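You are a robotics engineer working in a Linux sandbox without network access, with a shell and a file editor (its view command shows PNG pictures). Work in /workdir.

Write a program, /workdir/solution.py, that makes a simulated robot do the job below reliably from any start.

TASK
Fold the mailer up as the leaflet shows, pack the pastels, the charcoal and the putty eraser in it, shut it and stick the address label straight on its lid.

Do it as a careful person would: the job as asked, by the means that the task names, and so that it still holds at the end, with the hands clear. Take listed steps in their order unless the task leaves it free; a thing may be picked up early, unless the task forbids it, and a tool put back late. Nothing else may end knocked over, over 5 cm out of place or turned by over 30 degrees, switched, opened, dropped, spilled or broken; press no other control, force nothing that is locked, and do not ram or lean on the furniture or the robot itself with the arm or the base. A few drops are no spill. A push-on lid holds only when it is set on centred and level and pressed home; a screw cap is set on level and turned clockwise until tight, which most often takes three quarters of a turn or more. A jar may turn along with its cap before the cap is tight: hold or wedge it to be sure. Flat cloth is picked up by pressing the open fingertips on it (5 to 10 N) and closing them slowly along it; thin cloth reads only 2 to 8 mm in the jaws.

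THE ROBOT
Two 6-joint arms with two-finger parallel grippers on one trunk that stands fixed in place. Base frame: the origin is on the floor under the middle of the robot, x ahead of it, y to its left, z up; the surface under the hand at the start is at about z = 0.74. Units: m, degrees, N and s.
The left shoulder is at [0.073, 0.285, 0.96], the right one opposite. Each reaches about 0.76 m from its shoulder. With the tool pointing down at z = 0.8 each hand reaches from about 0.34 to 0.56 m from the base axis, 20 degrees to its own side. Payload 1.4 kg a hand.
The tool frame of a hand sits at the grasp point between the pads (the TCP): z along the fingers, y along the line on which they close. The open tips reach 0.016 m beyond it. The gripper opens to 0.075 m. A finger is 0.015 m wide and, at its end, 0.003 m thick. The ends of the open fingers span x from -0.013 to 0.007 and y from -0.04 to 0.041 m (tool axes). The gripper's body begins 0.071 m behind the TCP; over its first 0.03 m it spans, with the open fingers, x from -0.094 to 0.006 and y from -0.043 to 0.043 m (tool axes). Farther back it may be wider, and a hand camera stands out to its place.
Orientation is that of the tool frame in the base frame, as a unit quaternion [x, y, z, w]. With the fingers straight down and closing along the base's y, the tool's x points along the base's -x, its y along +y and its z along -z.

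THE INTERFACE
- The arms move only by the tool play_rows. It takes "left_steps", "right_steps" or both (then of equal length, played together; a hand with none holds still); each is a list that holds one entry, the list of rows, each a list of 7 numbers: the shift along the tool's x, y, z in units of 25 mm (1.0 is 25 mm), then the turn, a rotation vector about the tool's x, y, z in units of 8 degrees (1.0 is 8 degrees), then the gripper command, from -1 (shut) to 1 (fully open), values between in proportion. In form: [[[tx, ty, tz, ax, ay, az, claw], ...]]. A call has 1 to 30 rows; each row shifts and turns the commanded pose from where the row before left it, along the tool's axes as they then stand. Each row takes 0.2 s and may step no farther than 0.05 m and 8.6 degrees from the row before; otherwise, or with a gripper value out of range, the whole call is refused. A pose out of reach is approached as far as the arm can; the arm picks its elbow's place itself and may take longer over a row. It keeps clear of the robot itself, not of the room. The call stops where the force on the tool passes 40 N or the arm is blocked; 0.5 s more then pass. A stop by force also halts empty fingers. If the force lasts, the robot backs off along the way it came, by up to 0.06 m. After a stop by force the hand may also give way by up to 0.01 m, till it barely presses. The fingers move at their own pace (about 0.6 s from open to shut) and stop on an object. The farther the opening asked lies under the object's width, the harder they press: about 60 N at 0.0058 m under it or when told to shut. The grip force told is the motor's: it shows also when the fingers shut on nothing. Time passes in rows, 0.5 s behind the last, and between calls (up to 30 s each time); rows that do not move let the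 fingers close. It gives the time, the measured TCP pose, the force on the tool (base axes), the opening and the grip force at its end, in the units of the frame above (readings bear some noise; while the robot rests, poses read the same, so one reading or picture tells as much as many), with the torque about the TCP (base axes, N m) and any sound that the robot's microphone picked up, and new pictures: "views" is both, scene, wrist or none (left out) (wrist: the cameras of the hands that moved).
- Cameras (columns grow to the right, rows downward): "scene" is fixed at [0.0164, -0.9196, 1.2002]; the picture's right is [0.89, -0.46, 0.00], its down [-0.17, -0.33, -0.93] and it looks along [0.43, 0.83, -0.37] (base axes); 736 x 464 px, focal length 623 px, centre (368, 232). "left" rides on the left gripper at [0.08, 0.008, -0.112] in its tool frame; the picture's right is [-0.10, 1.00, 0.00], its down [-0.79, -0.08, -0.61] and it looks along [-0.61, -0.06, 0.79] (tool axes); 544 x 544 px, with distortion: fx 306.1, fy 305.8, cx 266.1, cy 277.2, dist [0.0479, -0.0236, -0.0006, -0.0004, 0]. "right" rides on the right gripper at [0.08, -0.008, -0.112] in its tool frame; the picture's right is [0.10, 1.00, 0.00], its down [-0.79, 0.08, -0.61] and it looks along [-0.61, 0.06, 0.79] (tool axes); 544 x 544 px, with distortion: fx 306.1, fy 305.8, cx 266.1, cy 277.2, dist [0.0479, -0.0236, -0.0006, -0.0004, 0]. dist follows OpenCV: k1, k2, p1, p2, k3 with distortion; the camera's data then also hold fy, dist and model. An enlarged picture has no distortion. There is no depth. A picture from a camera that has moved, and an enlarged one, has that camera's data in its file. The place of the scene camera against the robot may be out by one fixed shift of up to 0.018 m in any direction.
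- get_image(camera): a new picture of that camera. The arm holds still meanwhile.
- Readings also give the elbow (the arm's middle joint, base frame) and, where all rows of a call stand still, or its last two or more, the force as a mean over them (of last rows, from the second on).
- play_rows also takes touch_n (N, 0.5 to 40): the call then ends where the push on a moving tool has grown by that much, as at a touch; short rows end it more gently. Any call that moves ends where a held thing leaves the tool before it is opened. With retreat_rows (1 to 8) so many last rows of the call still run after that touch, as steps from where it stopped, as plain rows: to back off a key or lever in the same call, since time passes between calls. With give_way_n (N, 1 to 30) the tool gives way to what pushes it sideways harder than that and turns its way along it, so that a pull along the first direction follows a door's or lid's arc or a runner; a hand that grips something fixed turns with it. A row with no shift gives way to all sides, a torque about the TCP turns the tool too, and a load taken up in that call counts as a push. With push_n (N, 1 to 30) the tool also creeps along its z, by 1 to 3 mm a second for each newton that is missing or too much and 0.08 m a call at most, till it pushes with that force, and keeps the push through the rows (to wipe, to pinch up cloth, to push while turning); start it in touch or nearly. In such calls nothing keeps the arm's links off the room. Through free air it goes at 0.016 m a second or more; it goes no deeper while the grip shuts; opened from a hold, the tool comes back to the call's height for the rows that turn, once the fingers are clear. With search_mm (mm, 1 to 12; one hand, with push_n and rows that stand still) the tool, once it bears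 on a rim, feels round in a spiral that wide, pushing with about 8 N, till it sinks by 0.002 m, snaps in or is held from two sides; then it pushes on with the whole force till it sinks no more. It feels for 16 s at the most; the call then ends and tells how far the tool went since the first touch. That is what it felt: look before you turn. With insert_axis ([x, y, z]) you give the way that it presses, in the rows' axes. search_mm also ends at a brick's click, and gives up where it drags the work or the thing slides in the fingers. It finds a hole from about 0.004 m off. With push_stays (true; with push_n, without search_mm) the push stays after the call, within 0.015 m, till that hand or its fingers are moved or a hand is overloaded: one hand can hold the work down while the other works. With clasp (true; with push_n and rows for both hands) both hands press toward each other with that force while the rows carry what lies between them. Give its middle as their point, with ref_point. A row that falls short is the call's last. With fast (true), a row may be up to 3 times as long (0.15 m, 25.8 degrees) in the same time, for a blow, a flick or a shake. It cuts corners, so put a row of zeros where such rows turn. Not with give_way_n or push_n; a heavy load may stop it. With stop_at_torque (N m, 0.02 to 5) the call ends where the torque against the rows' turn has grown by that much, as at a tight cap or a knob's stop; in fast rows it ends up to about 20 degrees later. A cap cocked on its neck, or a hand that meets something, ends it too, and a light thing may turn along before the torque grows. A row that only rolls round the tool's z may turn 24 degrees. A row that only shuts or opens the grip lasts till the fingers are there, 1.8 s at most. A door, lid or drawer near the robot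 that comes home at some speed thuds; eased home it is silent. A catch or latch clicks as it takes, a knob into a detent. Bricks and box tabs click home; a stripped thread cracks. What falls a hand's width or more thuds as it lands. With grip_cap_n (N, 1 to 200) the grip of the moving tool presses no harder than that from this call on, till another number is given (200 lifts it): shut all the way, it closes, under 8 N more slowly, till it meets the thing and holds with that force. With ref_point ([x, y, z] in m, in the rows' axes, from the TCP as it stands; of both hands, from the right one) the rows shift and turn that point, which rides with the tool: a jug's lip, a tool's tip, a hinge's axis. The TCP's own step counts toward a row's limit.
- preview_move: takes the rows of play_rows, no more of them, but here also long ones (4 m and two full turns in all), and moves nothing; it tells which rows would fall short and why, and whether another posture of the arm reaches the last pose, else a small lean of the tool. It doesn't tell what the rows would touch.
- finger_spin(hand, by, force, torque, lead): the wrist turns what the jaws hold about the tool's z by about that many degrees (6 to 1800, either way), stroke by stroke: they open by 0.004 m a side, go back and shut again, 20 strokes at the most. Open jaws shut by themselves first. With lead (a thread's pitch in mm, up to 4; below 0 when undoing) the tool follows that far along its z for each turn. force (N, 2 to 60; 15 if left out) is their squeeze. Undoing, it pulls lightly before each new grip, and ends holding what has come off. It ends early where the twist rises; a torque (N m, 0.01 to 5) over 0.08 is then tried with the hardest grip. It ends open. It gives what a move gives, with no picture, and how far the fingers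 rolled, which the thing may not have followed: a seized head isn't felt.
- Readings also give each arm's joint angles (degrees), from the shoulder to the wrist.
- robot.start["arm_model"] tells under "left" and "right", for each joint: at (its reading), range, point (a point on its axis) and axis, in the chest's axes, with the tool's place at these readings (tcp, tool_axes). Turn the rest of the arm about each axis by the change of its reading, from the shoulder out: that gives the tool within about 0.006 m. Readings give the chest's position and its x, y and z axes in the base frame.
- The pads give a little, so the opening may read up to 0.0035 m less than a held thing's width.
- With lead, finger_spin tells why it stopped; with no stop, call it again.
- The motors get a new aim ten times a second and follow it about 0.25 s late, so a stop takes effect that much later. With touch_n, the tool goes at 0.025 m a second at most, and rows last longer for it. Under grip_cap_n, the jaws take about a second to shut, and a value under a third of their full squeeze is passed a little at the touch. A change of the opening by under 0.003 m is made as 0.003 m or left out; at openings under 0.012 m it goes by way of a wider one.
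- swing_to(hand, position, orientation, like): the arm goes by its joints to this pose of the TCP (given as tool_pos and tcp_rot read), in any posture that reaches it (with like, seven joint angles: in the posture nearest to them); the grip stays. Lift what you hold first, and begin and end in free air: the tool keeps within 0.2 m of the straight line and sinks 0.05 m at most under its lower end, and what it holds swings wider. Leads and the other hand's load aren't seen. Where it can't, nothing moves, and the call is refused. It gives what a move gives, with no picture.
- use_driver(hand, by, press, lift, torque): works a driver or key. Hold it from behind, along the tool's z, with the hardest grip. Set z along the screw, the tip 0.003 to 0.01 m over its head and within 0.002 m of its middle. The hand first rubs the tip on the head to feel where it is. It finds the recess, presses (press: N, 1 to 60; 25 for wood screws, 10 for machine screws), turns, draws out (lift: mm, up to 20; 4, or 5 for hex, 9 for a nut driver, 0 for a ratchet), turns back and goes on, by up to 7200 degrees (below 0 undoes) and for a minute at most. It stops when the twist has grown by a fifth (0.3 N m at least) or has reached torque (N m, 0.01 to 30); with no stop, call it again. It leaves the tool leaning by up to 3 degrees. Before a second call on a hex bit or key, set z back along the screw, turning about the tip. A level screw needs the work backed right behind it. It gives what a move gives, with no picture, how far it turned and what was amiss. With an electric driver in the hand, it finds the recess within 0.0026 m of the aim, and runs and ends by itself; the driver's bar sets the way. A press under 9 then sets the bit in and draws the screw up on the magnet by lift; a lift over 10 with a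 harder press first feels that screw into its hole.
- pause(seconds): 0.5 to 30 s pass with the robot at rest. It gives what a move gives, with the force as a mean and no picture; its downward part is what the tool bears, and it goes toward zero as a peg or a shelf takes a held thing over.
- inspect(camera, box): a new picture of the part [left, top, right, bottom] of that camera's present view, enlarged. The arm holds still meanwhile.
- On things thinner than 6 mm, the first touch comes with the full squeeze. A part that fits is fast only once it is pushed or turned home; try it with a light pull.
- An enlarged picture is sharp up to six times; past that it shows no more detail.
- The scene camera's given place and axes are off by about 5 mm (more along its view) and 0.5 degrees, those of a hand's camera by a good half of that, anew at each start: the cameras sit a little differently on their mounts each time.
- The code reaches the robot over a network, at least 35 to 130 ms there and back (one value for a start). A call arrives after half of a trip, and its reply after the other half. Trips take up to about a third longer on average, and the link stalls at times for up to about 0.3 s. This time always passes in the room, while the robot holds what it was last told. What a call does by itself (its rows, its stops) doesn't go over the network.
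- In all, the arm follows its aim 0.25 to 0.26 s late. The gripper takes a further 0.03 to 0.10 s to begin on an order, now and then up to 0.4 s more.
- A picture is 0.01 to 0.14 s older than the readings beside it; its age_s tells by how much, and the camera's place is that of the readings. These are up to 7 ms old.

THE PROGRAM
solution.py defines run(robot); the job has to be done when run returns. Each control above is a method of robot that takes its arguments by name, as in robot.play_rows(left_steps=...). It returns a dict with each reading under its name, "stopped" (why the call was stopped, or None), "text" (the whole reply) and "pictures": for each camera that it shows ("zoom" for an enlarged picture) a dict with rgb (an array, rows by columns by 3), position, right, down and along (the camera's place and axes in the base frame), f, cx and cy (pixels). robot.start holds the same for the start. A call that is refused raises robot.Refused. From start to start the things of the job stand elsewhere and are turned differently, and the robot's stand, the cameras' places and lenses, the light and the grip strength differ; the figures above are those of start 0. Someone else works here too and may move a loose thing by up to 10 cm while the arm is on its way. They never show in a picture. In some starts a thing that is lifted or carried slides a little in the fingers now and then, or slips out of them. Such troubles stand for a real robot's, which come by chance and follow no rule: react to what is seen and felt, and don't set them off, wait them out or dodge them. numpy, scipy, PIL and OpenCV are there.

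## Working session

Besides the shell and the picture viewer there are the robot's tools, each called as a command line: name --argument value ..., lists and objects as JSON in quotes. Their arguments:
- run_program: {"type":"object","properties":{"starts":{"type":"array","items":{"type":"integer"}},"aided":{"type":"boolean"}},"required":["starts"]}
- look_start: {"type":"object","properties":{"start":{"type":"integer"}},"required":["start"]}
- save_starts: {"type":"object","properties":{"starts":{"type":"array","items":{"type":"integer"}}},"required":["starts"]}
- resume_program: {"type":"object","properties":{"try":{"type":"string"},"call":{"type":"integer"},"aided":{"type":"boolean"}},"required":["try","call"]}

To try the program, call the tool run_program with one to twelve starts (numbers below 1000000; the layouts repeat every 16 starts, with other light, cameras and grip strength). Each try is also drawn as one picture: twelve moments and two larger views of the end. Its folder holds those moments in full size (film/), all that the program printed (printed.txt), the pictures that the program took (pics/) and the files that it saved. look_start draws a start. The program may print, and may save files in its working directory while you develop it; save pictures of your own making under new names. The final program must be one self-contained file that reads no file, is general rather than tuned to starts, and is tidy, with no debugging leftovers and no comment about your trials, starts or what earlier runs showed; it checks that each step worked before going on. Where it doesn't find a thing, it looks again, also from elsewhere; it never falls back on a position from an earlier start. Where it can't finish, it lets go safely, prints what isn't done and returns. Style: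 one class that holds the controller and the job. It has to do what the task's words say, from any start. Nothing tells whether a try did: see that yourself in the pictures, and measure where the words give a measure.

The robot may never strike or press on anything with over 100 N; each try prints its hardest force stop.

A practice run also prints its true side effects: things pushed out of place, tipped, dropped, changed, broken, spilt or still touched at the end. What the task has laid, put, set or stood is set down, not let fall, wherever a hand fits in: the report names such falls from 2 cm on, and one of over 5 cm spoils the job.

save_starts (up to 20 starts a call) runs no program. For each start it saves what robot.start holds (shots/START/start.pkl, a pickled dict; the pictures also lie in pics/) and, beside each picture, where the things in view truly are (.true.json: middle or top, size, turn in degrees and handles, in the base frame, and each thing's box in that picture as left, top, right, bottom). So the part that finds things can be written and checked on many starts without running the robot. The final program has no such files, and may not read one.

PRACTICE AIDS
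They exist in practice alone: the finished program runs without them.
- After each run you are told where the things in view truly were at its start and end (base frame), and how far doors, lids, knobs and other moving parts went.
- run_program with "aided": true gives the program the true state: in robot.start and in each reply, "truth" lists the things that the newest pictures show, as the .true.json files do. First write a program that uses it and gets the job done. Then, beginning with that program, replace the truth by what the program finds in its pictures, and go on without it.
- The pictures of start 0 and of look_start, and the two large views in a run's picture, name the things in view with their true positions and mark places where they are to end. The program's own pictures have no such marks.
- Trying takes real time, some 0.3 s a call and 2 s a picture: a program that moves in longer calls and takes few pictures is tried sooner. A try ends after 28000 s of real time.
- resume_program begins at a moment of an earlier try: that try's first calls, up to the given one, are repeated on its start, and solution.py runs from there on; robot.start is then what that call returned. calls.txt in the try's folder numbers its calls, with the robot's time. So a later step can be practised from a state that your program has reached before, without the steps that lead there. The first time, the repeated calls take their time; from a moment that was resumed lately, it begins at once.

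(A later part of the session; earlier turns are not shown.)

```bash
cd /workdir && cat dev/fin.py && cat dev/dbg.py
```

```text
    # ------------------------------------------------------------ the goods

    def present_tray(self):
        """Slides the open mailer to where the right hand can load it."""
        self.home = flat_pose(0.39, np.clip(self.label[1, 3] - 0.355, -0.025, 0), -90)
        self.clamp("left" if self.mailer[1, 3] > 0 else "right")
        self.release(*HANDS)
        self.side_view("right", lid=(-45, 15))

    def grip_for(self, name, top):
        """A grip that the right hand can take with the thing in view: its turn and pose in the frame of the thing's top,
        and the thing's size along and across the fingers."""
        length, width, height = PRINTS[name].size
        for lean in (8, -12) if length < 60 else (8, 0):
            for yaw in (90, 270, 0, 180) if length < 60 else (0, 180):
                grip = hand_at(np.array([PACKING[name][0], 0, 4.5 - height]) * MM, ry(lean) @ down(0))
                goal = top @ pose(R=rz(yaw)) @ grip
                if (goal @ MOUNTS["right"])[0, 3] > PLATFORM_FRONT and self.can_reach("right", goal):
                    return yaw, grip, *((width, length) if yaw % 180 else (length, width))
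        raise Unfinished(f"the {name} can't be reached")

    def feel_down(self, h, level):
        """Lowers the fingertips until they, or what they hold, touch down at about this level, and takes the load off."""
        low = shifted(self.goal[h], (level - 6 * MM - apply(self.hand(h), POINT)[2]) * UP)
        self.move({h: shifted(low, 18 * MM * UP)}, speed=0.1)
        self.move({h: low}, speed=0.04, rest=1)
        self.move({h: shifted(low, max(apply(self.hand(h), POINT)[2] - level + 6 * MM, 0) * UP)})

    def pick(self, name, top):
        """Takes a thing up by its sides, and gives the grip and the thing's size along and across the fingers."""
        h = "right"
        yaw, grip, length, width = self.grip_for(name, top)
        self.glide({h: shifted(top @ pose(R=rz(yaw)) @ grip, 60 * MM * UP)})
        self.move({h: shifted(self.goal[h], -32 * MM * UP)}, rest=2)
        top = self.sight(h, name, top, least=0.5, reach=20, swing=12)
        require(top is not None, f"the {name} isn't where it was seen")
        around = top @ pose(R=rz(yaw)) @ grip
        self.move({h: shifted(around, 22 * MM * UP)}, jaws=width + 23, rest=1)
        self.settle(h, self.goal[h], within=1.5 * MM, tries=2)
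        self.feel_down(h, BOARD)
        self.move({h: shifted(self.goal[h], 3 * MM * UP)})
        self.jaws(h, 0, grip_cap_n=PACKING[name][1], rest=7)
        self.note(h, 'gripped')
        self.set_down = h, around
        self.move({h: shifted(around, (TABLE + 0.12 - around[2, 3]) * UP)}, speed=0.1)
        return grip, length, width

    def put_in(self, name, top):
        """Carries a thing over the mailer's side and sets it on the floor, the hand leaning away from the nearer wall."""
        h, (end, row) = "right", PACKING[name][2]
        grip, length, width = self.pick(name, top)
        place = self.mailer @ pose(np.array([end + length / 2, row, 2 + PRINTS[name].size[2]]) * MM, rx(row / 2.2))
        over = place @ pose(98 * MM * UP) @ grip

        def check_hold():
            if self.gap(h) < 10 * MM:
                self.set_down = None
            require(abs(self.gap(h) / MM - width) < 6, f"the {name} isn't in the fingers")

        check_hold()
        self.glide({h: shifted(over, self.mailer[:3, 0] * (0.28 - (end + length / 2) * MM))})
        check_hold()
        self.move({h: over}, rest=1)
        self.note(h, 'over')
        self.set_down = h, place @ grip
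        self.settle(h, over, within=1.5 * MM, tries=2)
        self.move({h: shifted(self.goal[h], place[:3, 2] * -72 * MM)}, speed=0.1)
        check_hold()
        self.feel_down(h, TABLE + 9 * MM)
        self.note(h, 'set')
        self.jaws(h, width + 9, grip_cap_n=200, rest=2)
        self.set_down = None
        self.move({h: shifted(self.goal[h], place[:3, 2] * 98 * MM)})

    def pack(self, name):
        h, height = "right", PRINTS[name].size[2] * MM
        top = self.search(h, name, GOODS_PLACES, BOARD + height)
        if top is not None and (np.abs(inv(self.mailer) @ top)[:2, 3] > (0.095, 0.06)).any():
            self.put_in(name, top)
        self.side_view(h, lid=(-45, 15))
        self.glide({h: self.facing((95, -25, 275), (15, 0, 20))}, jaws=75, rest=2)
        top = self.sight(h, name, self.mailer @ pose((CARD + height) * UP), least=0.45, reach=70)
        require(top is not None, f"the {name} isn't seen in the mailer")
        x, y = (inv(self.mailer) @ top)[:2, 3] / MM
        self.say('in mailer', round(x), round(y))
        if name == "charcoal" and -4 < y < 32:
            self.nudge_back(x, y - PRINTS[name].size[1] / 2)

    def nudge_back(self, x, face):
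        """Slides what has been set down to the back wall, which leaves the front of the floor free."""
        h, R = "right", ry(8) @ down(0)
        self.hover(h, (x, face - 15), R, jaws=0)
        self.move({h: self.at((x, face - 15, 32), R)}, rest=1)
        self.move({h: [self.at((x, face - 15, 9), R), self.at((x, 23, 9), R)]}, speed=0.04, rest=1)
        self.note(h, 'nudged')
        self.move({h: [self.at((x, 0, z), R) for z in (20, 130)]})
        self.side_view(h, lid=(-45, 15))

    # ------------------------------------------------------------ the label

    def find_label(self):
        places = LABEL_PLACES if self.label is None else [self.label[:2, 3]] + LABEL_PLACES
        label = self.search("left", "label", places, FEEDER, swing=24)
        require(label is not None, "the label can't be found")
        self.label = label

    def on_label(self, pitch=46, twist=0):
        """How the left hand is turned on the label: where that lies near the robot's body, it leans away from this."""
        return rx(pitch) @ rz(twist) @ ry(np.interp(self.label[0, 3], (0.315, 0.34), (-38, -30))) @ down(0)

    def take_label(self):
        """Pinches the end that overhangs the feeder and lifts the label off."""
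        def by(y, z, steeper=0):
            return self.label @ hand_at(np.array([-4, y, z]) * MM, self.on_label(pitch - steeper, twist), CORNER)

        way_in = (-36, 70, 6), (-43, 34, 6), (-45, 14, 6), (-37, 0)
        self.find_label()
        self.jaws("left", 50, rest=1)
        for pitch, twist in LABEL_GRIPS:
            if self.can_reach("left", *(shifted(by(*row), (-5 * MM, 0, 0)) for row in way_in)):
                break
        self.glide({"left": by(*way_in[0])})
        self.move({"left": by(*way_in[1])}, speed=0.08, rest=2)
        seen = fit_label(self.look("left"), [self.label], np.array([10 * MM] * 3 + [0.04] * 3))
        require(seen is not None, "the label isn't where it was seen")
        self.say('label off', (apply(inv(self.label) @ seen, (0, -0.04, 0)) - (0, -0.04, 0)) / MM, pitch, twist)
        self.label = shifted(self.label, apply(seen, (0, -0.04, 0)) - apply(self.label, (0, -0.04, 0)))
        self.move({"left": [by(*row) for row in way_in[2:]]}, speed=0.05, rest=1)
        self.settle("left", self.goal["left"], within=1.5 * MM, tries=2)
        self.note("left", 'at label', CORNER)
        self.jaws("left", 40)
        self.set_down = "left", by(-38, 14)
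        self.move({"left": [by(-37, 3), by(-37, 10)]}, jaws=[18, 0], speed=0.01, rest=3)
        self.note("left", 'label pinched', CORNER)
        self.move({"left": [by(-34, 35), by(-20, 80), by(-10, 125)]}, speed=0.05)

    def lay_label(self):
        """Measures how the label hangs in the fingers, sets its far edge on the lid and lays it down from there."""
        def holding(y, z):
            return self.at((7, y, 72 + z), self.on_label(), CORNER)

        pinched = inv(holding(0, 0)) @ self.mailer @ pose(np.array([11, 0, 72]) * MM, rx(-54.5))
        hangs = [pinched @ pose(R=rz(angle)) @ pose((0, 37 * MM, 0)) for angle in (0, -12, 12, -24, 24)]
        spread = np.array([6 * MM, 5 * MM, 2 * MM, 0.04, 0.02, 0.12])
        self.glide({"left": holding(-25, 125)})
        for y in (-25, -10, -35):
            self.move({"left": holding(y, 92)}, speed=0.06, rest=3)
            seen = fit_label(self.look("right"), [self.hand("left") @ T for T in hangs], spread, free=84)
            if seen is not None:
                break
        require(seen is not None, "the label isn't in the fingers")
        slip = inv(self.hand("left") @ hangs[0]) @ seen
        self.say('slip', slip[:3, 3] / MM, yaw_of(slip))
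        mend = hangs[0] @ inv(flat_pose(*slip[:2, 3], yaw_of(slip), 0)) @ inv(hangs[0])
        way = [holding(y, z) @ mend for y, z in LAYING]
        way = [T for T in way if self.over_lid(T)]
        self.move({"left": holding(6.5, 92) @ mend}, speed=0.06, rest=1)
        self.move({"left": way}, speed=0.03, rest=1)
        self.set_down = None
        self.note("left", 'laid', CORNER)
        R = rx(5) @ ry(28) @ down(0)
        self.glide({"right": self.at((50, 30, 125), R)}, jaws=0)
        self.dab((5, 30), R)
        self.jaws("left", 16, rest=3)
        self.move({"left": [shifted(way[-1], self.mailer[:3, :3] @ k * MM) for k in ((0, -42, 2), (0, -48, 54))]}, speed=0.04)
        self.park("left")
        self.lift_off("right", height=90)

    def over_lid(self, T):
        """Whether a hand in this pose keeps clear of the shut mailer."""
        points = np.vstack([(hull[:, None] * u + hull * (1 - u)).reshape(-1, 3) for hull in hand_hulls(0.016) for u in (0.25, 0.5)])
        return not (np.abs(apply(inv(self.mailer) @ T, points)) < (0.098, 0.057, 0.069)).all(1).any()

    def dab(self, spot, R):
        z = 72 + 0.04 * spot[1] + 7 * abs(R[2, 0])
        self.move({"right": self.at((*spot, z + 12), R)}, speed=0.1)
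        self.move({"right": [self.at((*spot, z - 1), R), self.pressing("right", (*spot, z), R, -9 * UP)]}, speed=0.05, rest=1)

    def label_on_lid(self):
        self.glide({"right": self.facing((200, 20, 260), (13, 10, 85))}, jaws=75, rest=2)
        self.tried(self.locate, "right")
        return self.sight("right", "label", self.mailer @ pose(72 * MM * UP), least=0.3, reach=40, swing=30)

    def stick_label(self):
        self.home = flat_pose(0.39, 0.04, -102)
        self.slide_home(75, 74, within=14)
        if self.label_on_lid() is None:
            self.take_label()
            self.lay_label()

    def press_label(self):
        """Presses the label on from its far end to its near one, and checks how it lies."""
        R = rx(8) @ ry(12) @ down(0)
        self.glide({"right": self.at((11, 40, 100), R)}, jaws=0)
        for y in np.linspace(47.5, -47.5, 6):
            for x in (11, -13, 35):
                self.dab((x, y), R)
                self.move({"right": shifted(self.hand("right"), 10 * MM * UP)})
            self.note("right", 'dab')
        self.lift_off("right", height=150)
        label = self.label_on_lid()
        require(label is not None, "the label isn't seen on the lid")
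        self.say('on lid', (inv(self.mailer) @ label)[:2, 3] / MM, yaw_of(inv(self.mailer) @ label))
        require(abs(yaw_of(inv(self.mailer) @ label)) < 8, "the label lies askew")
        self.park("right")

    # ------------------------------------------------------------ the whole job

    def stand_back(self, h):
        """Opens a hand a little and takes it up and away, leaning it as the arm's reach asks."""
        self.withdraw(h, opening=self.gap(h) / MM + 12, by=15)
        R = (inv(self.mailer) @ self.hand(h))[:3, :3]
        point = (self.tip(h) - 50 * R[:, 2]) * (1, 1, 0) + 175 * UP
        goals = [self.at(point, rx(lean) @ R) for lean in (0, 15, 30)]
        self.glide({h: max(goals, key=lambda T: min(any_inverse(self.chain[h], self.errors[h], T)[1], 3))})

    def let_go(self, keep=()):
        """Sets down what a hand carries and takes the hands clear, but for one that has a panel to `keep`."""
        if self.set_down:
            (h, T), self.set_down = self.set_down, None
            self.move({h: [shifted(T, max(0.0, self.goal[h][2, 3] - T[2, 3]) * UP), T]}, speed=0.08)
        for h in sorted(HANDS, key=lambda h: h in self.holding):
            if h not in self.holding and np.abs(self.aimed[h] - PARKED).max() > 1 and self.tip(h)[2] < 165:
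                self.stand_back(h)
            if self.holding.get(h) not in keep or not MM < self.gap(h) < 9 * MM:
                self.release(h)

    def look_again(self, creases):
        """Finds the mailer anew, and how the creases that were last worked on stand."""
        doubt = {name: (-45, 125) for name in creases if name not in self.locked}
        for h in HANDS if any(name.endswith("L") for name in creases) else HANDS[::-1]:
            if h not in self.holding:
                if self.tried(self.side_view, h, **doubt):
                    return
                self.park(h)

    def tried(self, action, *args, **options):
        try:
            action(*args, **options)
            return True
        except (Unfinished, self.robot.Refused) as trouble:
            print("Trouble:", trouble)
            self.troubled(trouble)
            return False

    def attempt(self, step, creases):
        for keep in (("front", "lid"), ("front", "lid"), (), ()):
            if self.tried(step):
                return True
            if self.mailer is not None:
                if not self.tried(self.let_go, keep):
                    self.tried(self.let_go)
                self.tried(self.look_again, creases)
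        return False

    def steps(self):
        """The job: each step's name, its method and the creases that it works on."""
        h, g = HANDS if self.home is None or self.label[1, 3] > min(0.355, self.label[0, 3]) else HANDS[::-1]
        H, G = h[0].upper(), g[0].upper()
        return [("find the mailer", self.survey, []),
                ("lay the blank square", self.square_up, []),
                ("fold up the front wall", partial(self.front_wall, h), ["front"]),
                ("fold in one front ear", partial(self.front_ear, g), ["front", "fear" + G]),
                ("fold in the other front ear", partial(self.front_ear, h), ["front", "fear" + H]),
                ("fold up the back wall", partial(self.back_wall, h), ["back", "lid"]),
                ("roll in one side", partial(self.side, h), ["back", "lid", "outer" + H, "inner" + H]),
                ("roll in the other side", partial(self.side, g), ["outer" + G, "inner" + G]),
                ("set the mailer ready", self.present_tray, ["lid"]),
                *[(f"pack the {name}", partial(self.pack, name), ["lid"]) for name in PACKING],
                ("fold the tuck flap", self.fold_tuck, ["lid", "tuck"]),
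                ("fold the right wing", partial(self.fold_wing, "right"), ["lid", "wingR"]),
                ("fold the left wing", partial(self.fold_wing, "left"), ["lid", "wingL"]),
                ("shut the lid", self.shut, ["lid", "tuck"]),
                ("lay the label on the lid", self.stick_label, []),
                ("press the label on", self.press_label, [])]

    def run(self, first=0):
        for i in range(first, len(self.steps())):
            name, step, creases = self.steps()[i]
            self.starting(i, name)
            if not self.attempt(step, creases):
                print("Not done:", "; ".join(name for name, _, _ in self.steps()[i:]))
                return
        print("The mailer is folded, packed, shut and labelled.")

import pickle, os, time, traceback, glob
np.set_printoptions(precision=3, suppress=True, linewidth=200)
LOG=open('log.txt','w')
def log(*a): print(*a,file=LOG,flush=True)
SHORT={'front wall':'front','back wall':'back','lid':'lid','tuck flap':'tuck'}
for _s,_t in(('left','L'),('right','R')):
    for _a,_b in(('front ear','fear'),('back ear','bear'),('outer wall','outer'),('wall top','top'),('inner wall','inner'),('lid wing','wing')): SHORT[f'{_s} {_a}']=_b+_t
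def fm(v,n=1): return ','.join(f'{x:.{n}f}' for x in v)
WATCH={}; LAST=[99,99]; SNAP={}; PEEK={}; STEP={}; STOP=[]
class Counted:
    def __init__(s,robot,n=0): s.r=robot; s.n=n; s.start=robot.start; s.Refused=robot.Refused; s.truth=robot.start.get('truth',[])
    def __getattr__(s,k):
        def f(**kw):
            s.n+=1
            r=getattr(s.r,k)(**kw)
            if 'truth' in r: s.truth=r['truth']
            for t in s.truth:
                n=SHORT.get(t['name'][7:])
                if n in WATCH and 'now' in t and abs(t['now']-WATCH[n])>0.9:
                    WATCH[n]=t['now']; log('   ~',s.n,n,t['now'],'<'.join(f.name for f in traceback.extract_stack()[::-1][2:5]))
            if k!='preview_move':
                ex=[l for l in r['text'].split('\n') if not l.startswith(('left_','right_','chest','t:','left joints','right joints','taken')) and 'times; it has' not in l and 'stops so far' not in l and l.strip()]
                if ex or r['stopped']: log('   #',s.n,k,r['stopped'] or '',' | '.join(ex)[:260])
            elif 'short' in r['text']: log('   #',s.n,'preview',r['text'][-230:].replace('\n',' '))
            return r
        return f
class Dbg(Job):
    def ck(s,tag):
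        d={k:v for k,v in s.__dict__.items() if k!='robot'}; d['reply']={k:v for k,v in s.reply.items() if k!='pictures'}
        pickle.dump((s.robot.n,d),open(f'ck_{tag}.pkl','wb'))
    def note(s,h,tag,local=(0,0,TIP)):
        s.show(h,tag,local); s.ck('c%d'%s.robot.n)
        if tag in PEEK:
            for g in HANDS:
                v=s.look(g); s.seen(v,fit_mailer(v,s.mailer,s.angles,PEEK[tag],['wingL','wingR']),PEEK[tag])
        if tag in SNAP: s.snap(*SNAP.pop(tag))
        if tag in STOP: raise SystemError(tag)
    def starting(s,i,name):
        log('=====',i,name,'call',s.robot.n,'t',s.reply['t'],time.strftime('%H:%M:%S')); s.ck(str(i))
        if i>=LAST[0]: raise SystemError('last')
    def troubled(s,e):
        log(s.robot.n,'TROUBLE',str(e)[:160],[f"{f.name}:{f.lineno}" for f in traceback.extract_tb(e.__traceback__)][1:]); LAST[1]-=1
        if LAST[1]<0: raise SystemError('troubles')
    def say(s,*a): log(s.robot.n,*a)
    def sighted(s,name,T,score):
        t=thing(s,name); log(s.robot.n,'SIGHT',name,'%.2f'%score,fm([*T[:2,3]*1000,yaw_of(T)],0),t and 'true '+fm([*np.array(t['centre'])*1000,t['yaw'],t['tilt']],0))
    def seen(s,view,fit,doubt):
        tr=s.ang(); m=s.tm()
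        d=dict(view.__dict__); d.pop('votes',0)
        pickle.dump(dict(view={k:(v.astype('f2') if k in('colour','chroma','teal','grey') else v) for k,v in d.items()},mailer=s.mailer,angles=dict(s.angles),doubt=doubt,true=tr,tm=m),open(f'view_{s.robot.n:03d}.pkl','wb'))
        if not fit: log(s.robot.n,'SEE',view.hand[0],'no fit'); return
        mv=inv(s.mailer)@fit.mailer; e=inv(s.tpose())@fit.mailer if m else np.eye(4)
        log(s.robot.n,'SEE',view.hand[0],'%.2f/%d'%(fit.share,sum(fit.shown.values())),'mv',fm([*mv[:2,3]*1000,yaw_of(mv)]),'err',fm([*e[:2,3]*1000,yaw_of(e)],0),' '.join(f"{k}={v:.0f}"+(f"({tr[k]:.0f})" if k in tr and abs(tr[k]-v)>2 else '') for k,v in fit.angles.items() if k in doubt or (k in tr and abs(tr[k]-v)>3)))
    def turning(s,paths,states,**o):
        n=STEP.get(len(states),0)
        if not n: return Job.turning(s,paths,states,**o)
        for i in range(0,len(states),n):
            Job.turning(s,{h:p[i:i+n] for h,p in paths.items()},states[i:i+n],**{k:(v[i:i+n] if isinstance(v,list) else v) for k,v in o.items()})
            h=list(paths)[0]; s.note(h,'st%d'%(i//n),(0,SIDE[h]*s.gap(h)/2,TIP))
            if 'st%d'%(i//n) in STOP: raise Unfinished('stop')
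    def tpose(s):
        m=s.tm(); return flat_pose(m['centre'][0],m['centre'][1],m['yaw'])
    def follow(s):
        "truth-aided update of mailer pose and angles"
        s.take(s.robot.play_rows(left_steps=[[[0,0,0,0,0,0,s.opening['left']/37.5-1]]],views='scene'))
        T=s.tpose()
        if 'off' not in s.__dict__: s.off=s.mailer@inv(T)
        s.mailer=s.off@T; s.angles.update(s.ang())
    def ang(s):
        return {SHORT[t['name'][7:]]:t['now'] for t in s.robot.truth if 'moves' in t and t['name'][7:] in SHORT}
    def tm(s):
        for t in s.robot.truth:
            if t['name']=='mailer': return t
    def mm(s,m):
        if not m: return ''
        t=f"M({m['centre'][0]},{m['centre'][1]},{m['centre'][2]},{m['yaw']},t{m['tilt']}) "
        if t==s.__dict__.get('_m'): return ''
        s._m=t; return t
    def tr(s):
        m=s.tm(); old=s.__dict__.setdefault('_a',{}); new={k:v for k,v in sorted(s.ang().items()) if abs(v-old.get(k,0))>0.7}; old.update(new)
        return s.mm(m)+' '.join(f'{k}={v:.0f}' for k,v in new.items())
    def show(s,h,tag='',local=(0,0,TIP)):
        T=s.hand(h); M=inv(s.mailer); p=apply(M@T,local)*1000; g=apply(M@s.goal[h],local)*1000
        log(s.robot.n,tag,h[0],'p',fm(p),'d',fm(g-p,0),'F',fm(M[:3,:3]@s.force(h),0),'g%.0f'%(s.gap(h)*1000),s.tr())
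    def snap(s,at=(0,0,0.04),w=0.16):
        sc=s.scene; v=apply(s.mailer,at)-sc['position']; z=v@sc['along']; c=np.array([v@sc['right'],v@sc['down']])/z*sc['f']+[sc['cx'],sc['cy']]; k=w*sc['f']/z
        s.robot.inspect(camera='scene',box=[int(max(0,c[0]-k*1.58)),int(max(0,c[1]-k)),int(min(736,c[0]+k*1.58)),int(min(464,c[1]+k))]); log(s.robot.n,'snap',s.tr())
def begin(robot,ck=None):
    if ck is None:
        j=Dbg(Counted(robot)); j.scene={k:v for k,v in robot.start['pictures']['scene'].items() if k!='rgb'}; return j
    n,d=pickle.load(open(glob.glob(f'/workdir/runs/{ck[0]}*/ck_{ck[1]}.pkl')[0],'rb')); j=Dbg.__new__(Dbg); j.carrier=None; j.adrift=set(); j.__dict__.update(d); j.robot=Counted(robot,n); return j
def run(robot):
    try: exp(robot)
    except Exception as e: log("EXC",repr(e)[:200],[f"{f.name}:{f.lineno}" for f in traceback.extract_tb(e.__traceback__)][1:])
def ori(az,tx=0,ty=0):
    "mailer-frame orientation: camera side toward azimuth az, then top leaned by tx toward +x, ty toward +y"
    z=-unit([np.tan(np.radians(tx)),np.tan(np.radians(ty)),1]); ax=np.cross((0,0,-1),z); n=np.linalg.norm(ax)
    R=aim((0,0,-1),(np.cos(np.radians(az)),np.sin(np.radians(az)),0))
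    return (turn(ax/n,np.degrees(np.arcsin(n))) if n>1e-9 else np.eye(3))@R
def wz(j,h,local=POINT,w=50):
    c=apply(inv(j.mount[h]),local); u,v=c[:2]/c[2]*306+(266,277)
    j.robot.inspect(camera=h,box=[int(max(0,u-w)),int(max(0,v-w)),int(min(544,u+w)),int(min(544,v+w))])
def cheat(j):
    m=j.tm(); j.mailer=flat_pose(m['centre'][0],m['centre'][1],m['yaw'])
def cs(t): return np.cos(np.radians(t)),np.sin(np.radians(t))
def refind(j,h):
    v=j.look(h); T,H,share=fit_blank(v,j.mailer); T=v.T@T; j.mailer=flat_pose(T[0,3],T[1,3],yaw_of(T)); log('refind %.2f'%share,fm(T[:3,3]*1000),'%.1f'%yaw_of(T),j.tr())
def thing(j,name):
    for t in j.robot.truth:
        if t['name']==name: return t
def lab(j,tag,name='label'):
    t=thing(j,name); log(j.robot.n,tag,t and {k:v for k,v in t.items() if k not in('name','box')})
def preview(j,h,Ts):
    q,m=any_inverse(j.chain[h],j.errors[h],Ts[0])
    if m<1: return 'ik'
    qs=list(np.linspace(j.aimed[h],q,11)[1:])
    for T in Ts[1:]: qs.append(inverse(j.chain[h],j.errors[h],T,qs[-1])[0])
    t=j.robot.r.preview_move(**{h+'_steps':[j.rows(h,qs,[40]*len(qs))]})['text']
    return t

def resume(robot,*ck):
    j=begin(robot,ck); j.robot.truth=robot.start.get('truth',[]); return j
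```

```bash
cd /workdir && cat dev/ctl.py
```

```text
# ---------------------------------------------------------------- the job

PARKED = np.array([-8, 4, 101, 73, 90, -8.0])
SURVEY = np.array([(0, 21, 103, 67, 51, -8), (27, -18, 144, -1, 81, 26), (72, 7, 120, 52, 134, -43),
                   (57, 53, 52, 76, 104, -74), (63, 38, 62, 78, 130, 66)], float)
# Where the mailer is sought, from where it should be: shifts (mm) and a turn.
GUESSES = [(0, 0, 0), (0, -10, -4), (0, -10, 4), (0, 12, 0), (70, 0, 0), (-70, 0, 0), (0, 70, 0), (0, -70, 0),
           (0, 25, 25), (0, 25, -25), (60, 60, 0), (-60, 60, 0), (60, -60, 0), (-60, -60, 0)]
POINT = np.array([0, 0, TIP])
UP = np.array([0, 0, 1.0])
# The ways of the fingertips that work on a side: their place across the mailer and above the table (mm), the hand's
# lean, the opening (mm), the push across and up (N), and the angles of the outer wall, the wall's top and the inner wall.
RAISING = np.array([
    (215, 7, 2, 72, 0, 0, 0, 0, 15), (207, 8, 4, 72, -2.5, 0, 0, 0, 16), (203, 25, 13, 64, -3, 1, 0, 3, 22),
    (195, 44, 25, 54, -3, 1, 2, 7, 31), (181, 59, 32, 46, -2.5, 1, 8, 10, 35), (163, 79, 30, 44, -2, 1, 20, 10, 37),
    (136, 100, 20, 44, -2.5, 1, 40, 10, 36), (105, 112, 10, 44, -2.5, 1, 61, 8, 32), (82, 115, 5, 44, -2.5, 0, 76, 7, 29),
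    (135, 105, 20, 50, 0, 0, 53, 1, 19), (188, 90, 34, 50, 0, 0, 33, 0, 22)], float)
CREASING = np.array([
    (152, 39, 35, 36, 0, 0, 33, 0, 22), (152, 39, 35, 0, 0, 0, 34, 15, 5), (157, 31, 14, 0, 2, -3, 31, 43, 2),
    (161, 22, -7, 0, 2, -4, 18, 77, 2), (163, 12, -28, 0, 1.5, -4, 6, 96, 16), (145, 48, -10, 0, 0, 0, 42, 57, 1),
    (145, 48, -10, 30, 0, 0, 31, 50, 18), (138, 95, -10, 40, 0, 0, 31, 50, 18), (140, 145, 0, 50, 0, 0, 31, 50, 18)], float)
ROLLING = np.array([
    (200, 120, 30, 60, 0, 0, 31, 50, 18), (195, 78, 30, 60, 0, 0, 31, 50, 18), (140, 64, 30, 60, -2, 0, 51, 73, 24),
    (105, 70, 28, 54, -3, -1, 73, 72, 23), (86, 62, 25, 44, -3, -3, 82, 77, 26), (84, 48, 16, 38, -3, -4, 88, 92, 33),
    (85, 33, 6, 34, -2, -3, 90, 95, 48), (87, 16, 0, 32, -1, 0, 90, 92, 66)], float)
WING_CORNER = np.array([141, 243, 0]) * MM
OVER_SIDE = rx(20) @ down(-90)
SIDE_HOME = {"fear": 89.6, "bear": 89.6, "outer": 89.6, "top": 86, "inner": 93}
LID_GRIP = {h: grip_on("lid", (s * 76, 184), (-s * 0.77, -0.64), (s, 0)) for h, s in SIDE.items()}
CORNER = np.array([-7.5 * MM, 0, TIP])
# The way of the fingertips that lay the label down: their place along the lid and above it (mm).
LAYING = [(6.5, 77), (-4, 66), (-13, 54), (-20, 40), (-23, 27), (-25, 16)]
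# The pitch and twist with which a hand can take the label, the best first; the later ones keep farther from the body.
LABEL_GRIPS = [(46, 0), (43, 0), (40, 0), (40, -5), (38, -8), (36, -12), (34, -18)]
PLATFORM_FRONT = 0.15
BOARD, FEEDER = TABLE + 8 * MM, TABLE + 75 * MM
GOODS_PLACES = [(0.4, -0.35), (0.26, -0.37), (0.5, -0.34), (0.33, -0.46), (0.44, -0.48), (0.3, -0.24), (0.42, -0.22)]
LABEL_PLACES = [(0.39, 0.38), (0.3, 0.36), (0.47, 0.4), (0.36, 0.5), (0.36, 0.25)]
# For each of the goods: how far from its middle it is gripped (mm), with what force (N), and where in the mailer
# its left end is set down (mm).
PACKING = {"charcoal": (10, 10, (-63, 8)), "pastels": (18, 10, (-73, -13)), "putty eraser": (0, 6, (33, -13))}


class Unfinished(Exception):
    """A step has not had its effect."""


def require(condition, trouble):
    if not condition:
        raise Unfinished(trouble)


class Job:
    def __init__(self, robot):
        self.robot = robot
        self.reply = robot.start
        chest = np.array(robot.start["chest position"])
        self.chain = {h: make_chain(robot.start["arm_model"][h], chest) for h in HANDS}
        self.errors = {h: ERROR_MEAN.copy() for h in HANDS}
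        self.mount = dict(MOUNTS)
        self.heading = {h: np.zeros(6) for h in HANDS}
        self.opening = {h: 75 for h in HANDS}
        self.command, self.aimed, self.goal = {}, {}, {}
        self.resync()
        self.adrift = set()
        self.mailer = self.home = self.label = self.carrier = self.clamping = self.pin = self.set_down = None
        self.angles = dict.fromkeys(list(PANELS)[1:], 0.0)
        self.locked = set()
        self.holding = {}
        self.clicks = 0

    # ------------------------------------------------------------ readings

    def joints(self, h):
        return np.array(self.reply[h + "_joint angles"])[JOINTS]

    def read_pose(self, h):
        return pose(self.reply[h + "_tool_pos"], Rotation.from_quat(self.reply[h + "_tcp_rot"]).as_matrix())

    def gap(self, h):
        return self.reply[h + "_finger_gap"]

    def force(self, h):
        return np.array(self.reply[h + "_wrist_force"])

    def hand(self, h):
        """Where the hand truly is."""
        q, chain = self.joints(h), self.chain[h]
        return self.read_pose(h) @ inv(forward(chain, q)[0]) @ self.posed(h, q - PLAY * self.heading[h])

    def posed(self, h, q):
        return true_forward(self.chain[h], self.errors[h], q)

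    def tip(self, h, local=POINT):
        """A point of the hand in the mailer's frame, in millimetres."""
        return apply(inv(self.mailer) @ self.hand(h), local) / MM

    def take(self, reply):
        before = {h: self.joints(h) for h in HANDS}
        self.reply = reply
        self.clicks += reply["text"].count("click")
        for h in HANDS:
            moved = self.joints(h) - before[h]
            self.heading[h] = np.clip(self.heading[h] + moved / 0.15 * (np.abs(moved) > 0.15), -1, 1)
        if self.carrier:
            h, grip = self.carrier
            T = self.hand(h) @ grip
            self.mailer = flat_pose(T[0, 3], T[1, 3], yaw_of(T))

    def attach(self, h):
        """From now on the mailer is taken to move with this hand."""
        self.carrier = h, inv(self.hand(h)) @ self.mailer

    def aim_at(self, h, q):
        self.command[h], self.aimed[h], self.goal[h] = forward(self.chain[h], q)[0], q, self.posed(h, q)

    def resync(self):
        for h in HANDS:
            self.command[h], self.aimed[h], self.goal[h] = self.read_pose(h), self.joints(h), self.hand(h)

    # ------------------------------------------------------------ motion

    def at(self, point, R, local=POINT):
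        """The hand's pose with its point `local` on `point` (mm) and turned by R, both in the mailer's frame."""
        return self.mailer @ hand_at(np.array(point, float) * MM, R, local)

    def posture(self, h, goal):
        q, margin = any_inverse(self.chain[h], self.errors[h], goal)
        if margin < 0.5:
            raise Unfinished(f"the {h} hand can't reach {np.round(goal[:3, 3], 3)}: {np.round(q)}")
        return q

    def pressing(self, h, point, R, force, local=POINT, moment=(0, 0, 0)):
        """As `at`, but so far beyond that the soft joints push there with `force` and twist with `moment`."""
        q = self.posture(h, self.at(point, R, local))
        T, points, axes = forward(self.chain[h], q)
        M = self.mailer[:3, :3]
        torque = np.cross(axes, apply(T, local) - points) @ M @ force + axes @ M @ moment
        return self.posed(h, q + np.degrees(torque / STIFFNESS))

    def move(self, paths, speed=0.15, rest=0, jaws=None, halts=3, **options):
        """Takes each hand through its poses, in step with the other; `jaws` is the opening (mm), or one for each pose."""
        paths = {h: [p] if isinstance(p, np.ndarray) else list(p) for h, p in paths.items()}
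        legs = max(map(len, paths.values()))
        paths = {h: [self.goal[h]] + p + p[-1:] * (legs - len(p)) for h, p in paths.items()}
        goals, marks = {h: [] for h in paths}, []
        for i in range(legs):
            steps = [untwist(inv(p[i]) @ p[i + 1]) for p in paths.values()]
            n = max(max(np.linalg.norm(s[:3]) / (0.2 * speed), np.degrees(np.linalg.norm(s[3:])) / 7.5) for s in steps)
            n = max(1, int(np.ceil(n - 1e-6)))
            marks.append(n + (marks[-1] if marks else -1))
            for h, p in paths.items():
                goals[h] += [blend(p[i], p[i + 1], k / n) for k in range(1, n)] + [p[i + 1]]
        goals = {h: g + g[-1:] * rest for h, g in goals.items()}
        openings = {h: np.interp(range(len(g)), marks, np.broadcast_to(self.opening[h] if jaws is None else jaws, legs))
                    for h, g in goals.items()}
        postures = {h: self.plan(h, g) for h, g in goals.items()}
        count = marks[-1] + 1 + rest
        for i in range(0, count, 30):
            rows = {h + "_steps": [self.rows(h, q[i:i + 30], openings[h][i:i + 30])] for h, q in postures.items()}
            self.take(self.robot.play_rows(**rows, **options))
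            halt = re.search(r"(?:stopped in|the arm can:) rows? (\d+)", self.reply["text"])
            done = i + int(halt[1]) if halt else min(i + 30, count)
            for h in goals:
                self.aim_at(h, postures[h][done - 1])
                self.opening[h] = openings[h][done - 1]
            if halt or self.reply["stopped"]:
                self.after_halt(goals)
                require(halts, "an arm is halted time and again")
                if done < count:
                    self.move({h: g[done:] for h, g in goals.items()}, speed, halts=halts - 1,
                              jaws=None if jaws is None else openings[h][done:], **options)
                return

    def after_halt(self, moving):
        """Readies the hands to take up a move that has ended early, unless an arm has met something."""
        stopped, idle = self.reply["stopped"], {h: self.goal[h] for h in HANDS if h not in moving}
        self.adrift.update(HANDS if stopped else moving)
        if stopped:
            self.resync()
            require("left the tool" in stopped, stopped)
            if idle:
                self.move(idle, speed=0.05, halts=1)
        else:
            short = re.search(r"short by ([\d.]+) m and ([\d.]+) deg", self.reply["text"])
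            require(short and float(short[1]) < 0.012 and float(short[2]) < 6, "an arm fell short of its aim")

    def plan(self, h, goals):
        postures = [self.aimed[h]]
        for goal in goals:
            q, margin = inverse(self.chain[h], self.errors[h], goal, postures[-1])
            require(margin > 0.3, f"the {h} hand can't reach {np.round(goal[:3, 3], 3)}")
            postures.append(q)
        return postures[1:]

    def rows(self, h, postures, openings):
        poses = [self.command[h]] + [forward(self.chain[h], q)[0] for q in postures]
        steps = [untwist(inv(a) @ b) for a, b in zip(poses, poses[1:])]
        return [np.r_[step[:3] / 0.025, np.degrees(step[3:]) / 8, np.clip(opening / 37.5 - 1, -1, 1)].tolist()
                for step, opening in zip(steps, openings)]

    def glide(self, goals, **options):
        """Takes each hand by its joints to a pose or a posture."""
        ends = {h: g if g.ndim == 1 else self.posture(h, g) for h, g in goals.items()}
        n = max(int(np.abs(q - self.aimed[h]).max() / 4.5) + 1 for h, q in ends.items())
        return self.move({h: [self.posed(h, k) for k in np.linspace(self.aimed[h], q, n + 1)[1:]]
                          for h, q in ends.items()}, speed=0.24, **options)

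    def can_reach(self, h, first, *others):
        """Whether the hand can glide to the first pose and go on through the others."""
        ends, margins = zip(*(any_inverse(self.chain[h], self.errors[h], goal) for goal in (first, *others)))
        if min(margins) < 4:
            return False
        postures = [*np.linspace(self.aimed[h], ends[0], 9)[1:], *ends[1:]]
        rows = self.rows(h, postures, [self.opening[h]] * len(postures))
        return "short" not in self.robot.preview_move(**{h + "_steps": [rows]})["text"]

    def jaws(self, h, opening, **options):
        self.move({h: self.goal[h]}, jaws=opening, **options)

    def rise(self, *hands, height=0.94):
        self.move({h: shifted(self.goal[h], (0, 0, max(0.0, height - self.goal[h][2, 3]))) for h in hands})

    def park(self, *hands):
        """Takes the hands out of the way, where one that has been halted gets an exact aim again."""
        away = {h: PARKED for h in hands if np.abs(self.aimed[h] - PARKED).max() > 1}
        if away:
            self.glide(away)
        for h in sorted(self.adrift.intersection(hands)):
            T = self.command[h]
            self.take(self.robot.swing_to(hand=h, position=T[:3, 3].tolist(), like=self.reply[h + "_joint angles"],
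                                          orientation=Rotation.from_matrix(T[:3, :3]).as_quat().tolist()))
            self.adrift.remove(h)

    def settle(self, h, goal, within=1.0 * MM, tries=3, local=POINT):
        """Shifts the command until the fingertips rest at `goal`."""
        for _ in range(tries):
            miss = apply(goal, local) - apply(self.hand(h), local)
            if np.linalg.norm(miss) < within:
                break
            self.move({h: shifted(self.goal[h], miss)}, rest=1)

    # ------------------------------------------------------------ seeing

    def look(self, h):
        view = make_view(self.robot.get_image(camera=h)["pictures"][h])
        view.hand, view.gap, view.q = h, self.gap(h), self.joints(h) - PLAY * self.heading[h]
        view.slip = view.T @ inv(MOUNTS[h]) @ inv(forward(self.chain[h], self.joints(h))[0])
        view.T = view.slip @ self.posed(h, view.q) @ self.mount[h]
        hide(view, [apply(inv(self.mount[h]), hull) for hull in hand_hulls(view.gap)], 6)
        g = OTHER[h]
        joints = forward(self.chain[g], self.joints(g))[1]
        links = [(self.hand(g), hull) for hull in hand_hulls(self.gap(g)) + WRIST_HULLS]
        links += [(np.eye(4), np.vstack([joints[i] + BALL, joints[i + 1] + BALL])) for i in (2, 3)]
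        hide(view, [apply(inv(view.T) @ T, hull) for T, hull in links], 8)
        return view

    def facing(self, eye, target, frame=None):
        """The hand's pose that shows `target` from `eye` (mm) in the part of the picture that the fingers leave free."""
        R = aim(np.subtract(target, eye), -UP) @ ry(15)
        return (self.mailer if frame is None else frame) @ hand_at(np.multiply(eye, MM), R, MOUNTS["left"][:3, 3] * (1, 0, 1))

    def locate(self, h, **doubt):
        """Learns the mailer's place and shape from the hand's camera; the named creases may stand anywhere in a range."""
        view, best = self.look(h), None
        loose = [name for name, angle in self.angles.items() if abs(angle) > 3 and name not in self.locked]
        for x, y, yaw in GUESSES:
            far = np.hypot(x, y) > 20
            if best and (far or best.share > 0.75):
                break
            fit = fit_mailer(view, self.mailer @ flat_pose(x * MM, y * MM, yaw, 0), self.angles, doubt, loose)
            if fit and fit.share > (best.share if best else 0.6 if far else 0.45):
                best = fit
        self.seen(view, best, doubt)
        require(best, "the mailer isn't seen where it was")
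        self.mailer, self.angles = best.mailer, best.angles
        if self.carrier:
            self.attach(self.carrier[0])

    def side_view(self, h, **doubt):
        self.glide({h: self.facing((SIDE[h] * 260, -110, 270), (SIDE[h] * 90, 0, 35))}, rest=2)
        self.locate(h, **doubt)

    def sight(self, h, name, near, least=0.68, **search):
        """The pose of a thing's top, if the hand's camera shows it in the plane of `near`."""
        top, score = find_print(self.look(h), name, near, **search)
        self.sighted(name, top, score)
        return top if score > least else None

    def search(self, h, name, places, level, **search):
        """Looks down at one place after another, and gives the pose of a thing's top as soon as it shows."""
        for x, y in places:
            near = flat_pose(x, y, -90, level)
            eye = 0, min((0.26 - x) * 700, -15), (1.05 - level) / MM
            self.glide({h: self.facing(eye, (0, 0, 0), near)}, jaws=75, rest=2)
            top = self.sight(h, name, near, **search)
            if top is not None:
                return top
        return None

    def survey(self):
        """Looks at the flat blank from many postures to learn where it and the hands truly are."""
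        views = []
        self.rise(*HANDS)
        self.park(*HANDS)
        for h in HANDS:
            for i, q in enumerate(SURVEY):
                self.glide({h: q}, jaws=0 if i == 3 else 75, rest=2)
                view = self.look(h)
                view.blank, view.information, share = fit_blank(view, find_blank(view)[0])
                self.say(h[0] + '%.2f' % share)
                if share > 0.7:
                    views.append(view)
            self.park(h)
            require(sum(view.hand == h for view in views) > 2, f"the {h} hand's camera doesn't show the blank")
        misfit = self.calibrate(views)
        self.say('misfit', np.round(misfit, 1))
        require(misfit.max() < 12, "the pictures of the blank don't agree")

    def calibrate(self, views):
        """Fits the arms' errors and the blank's place to the pictures of the flat blank."""
        n = len(ERROR_MEAN)
        for h in HANDS:
            self.mount[h] = fit_mount(h, [v for v in views if v.hand == h])
        noise = np.diag(np.array([0.4 * MM] * 3 + [0.002] * 3) ** 2)
        roots = [np.linalg.inv(np.linalg.cholesky(9 * np.linalg.inv(v.information) + noise)) for v in views]

        def residual(x):
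            parts = []
            for v, root in zip(views, roots):
                errors = x[:n] if v.hand == "left" else x[n:2 * n]
                camera = v.slip @ true_forward(self.chain[v.hand], errors, v.q) @ self.mount[v.hand]
                parts.append(root @ untwist(inv(camera) @ flat_pose(*x[-3:]) @ inv(v.blank)))
            return np.concatenate(parts)

        seen = views[-1].T @ views[-1].blank
        place = [seen[0, 3], seen[1, 3], yaw_of(seen)]
        x = prior = np.r_[ERROR_MEAN, ERROR_MEAN, place]
        spread = np.r_[ERROR_SPREAD, ERROR_SPREAD, 0.1, 0.1, 20]
        for scale in (200, 20, 4):
            x, _, r = solve(residual, x, prior, spread, scale, sigma=1, rounds=2)
        self.errors, self.mailer = {"left": x[:n], "right": x[n:2 * n]}, flat_pose(*x[-3:])
        for h in HANDS:
            self.goal[h] = self.posed(h, self.aimed[h])
        return np.abs(r).reshape(-1, 6).max(1)
```

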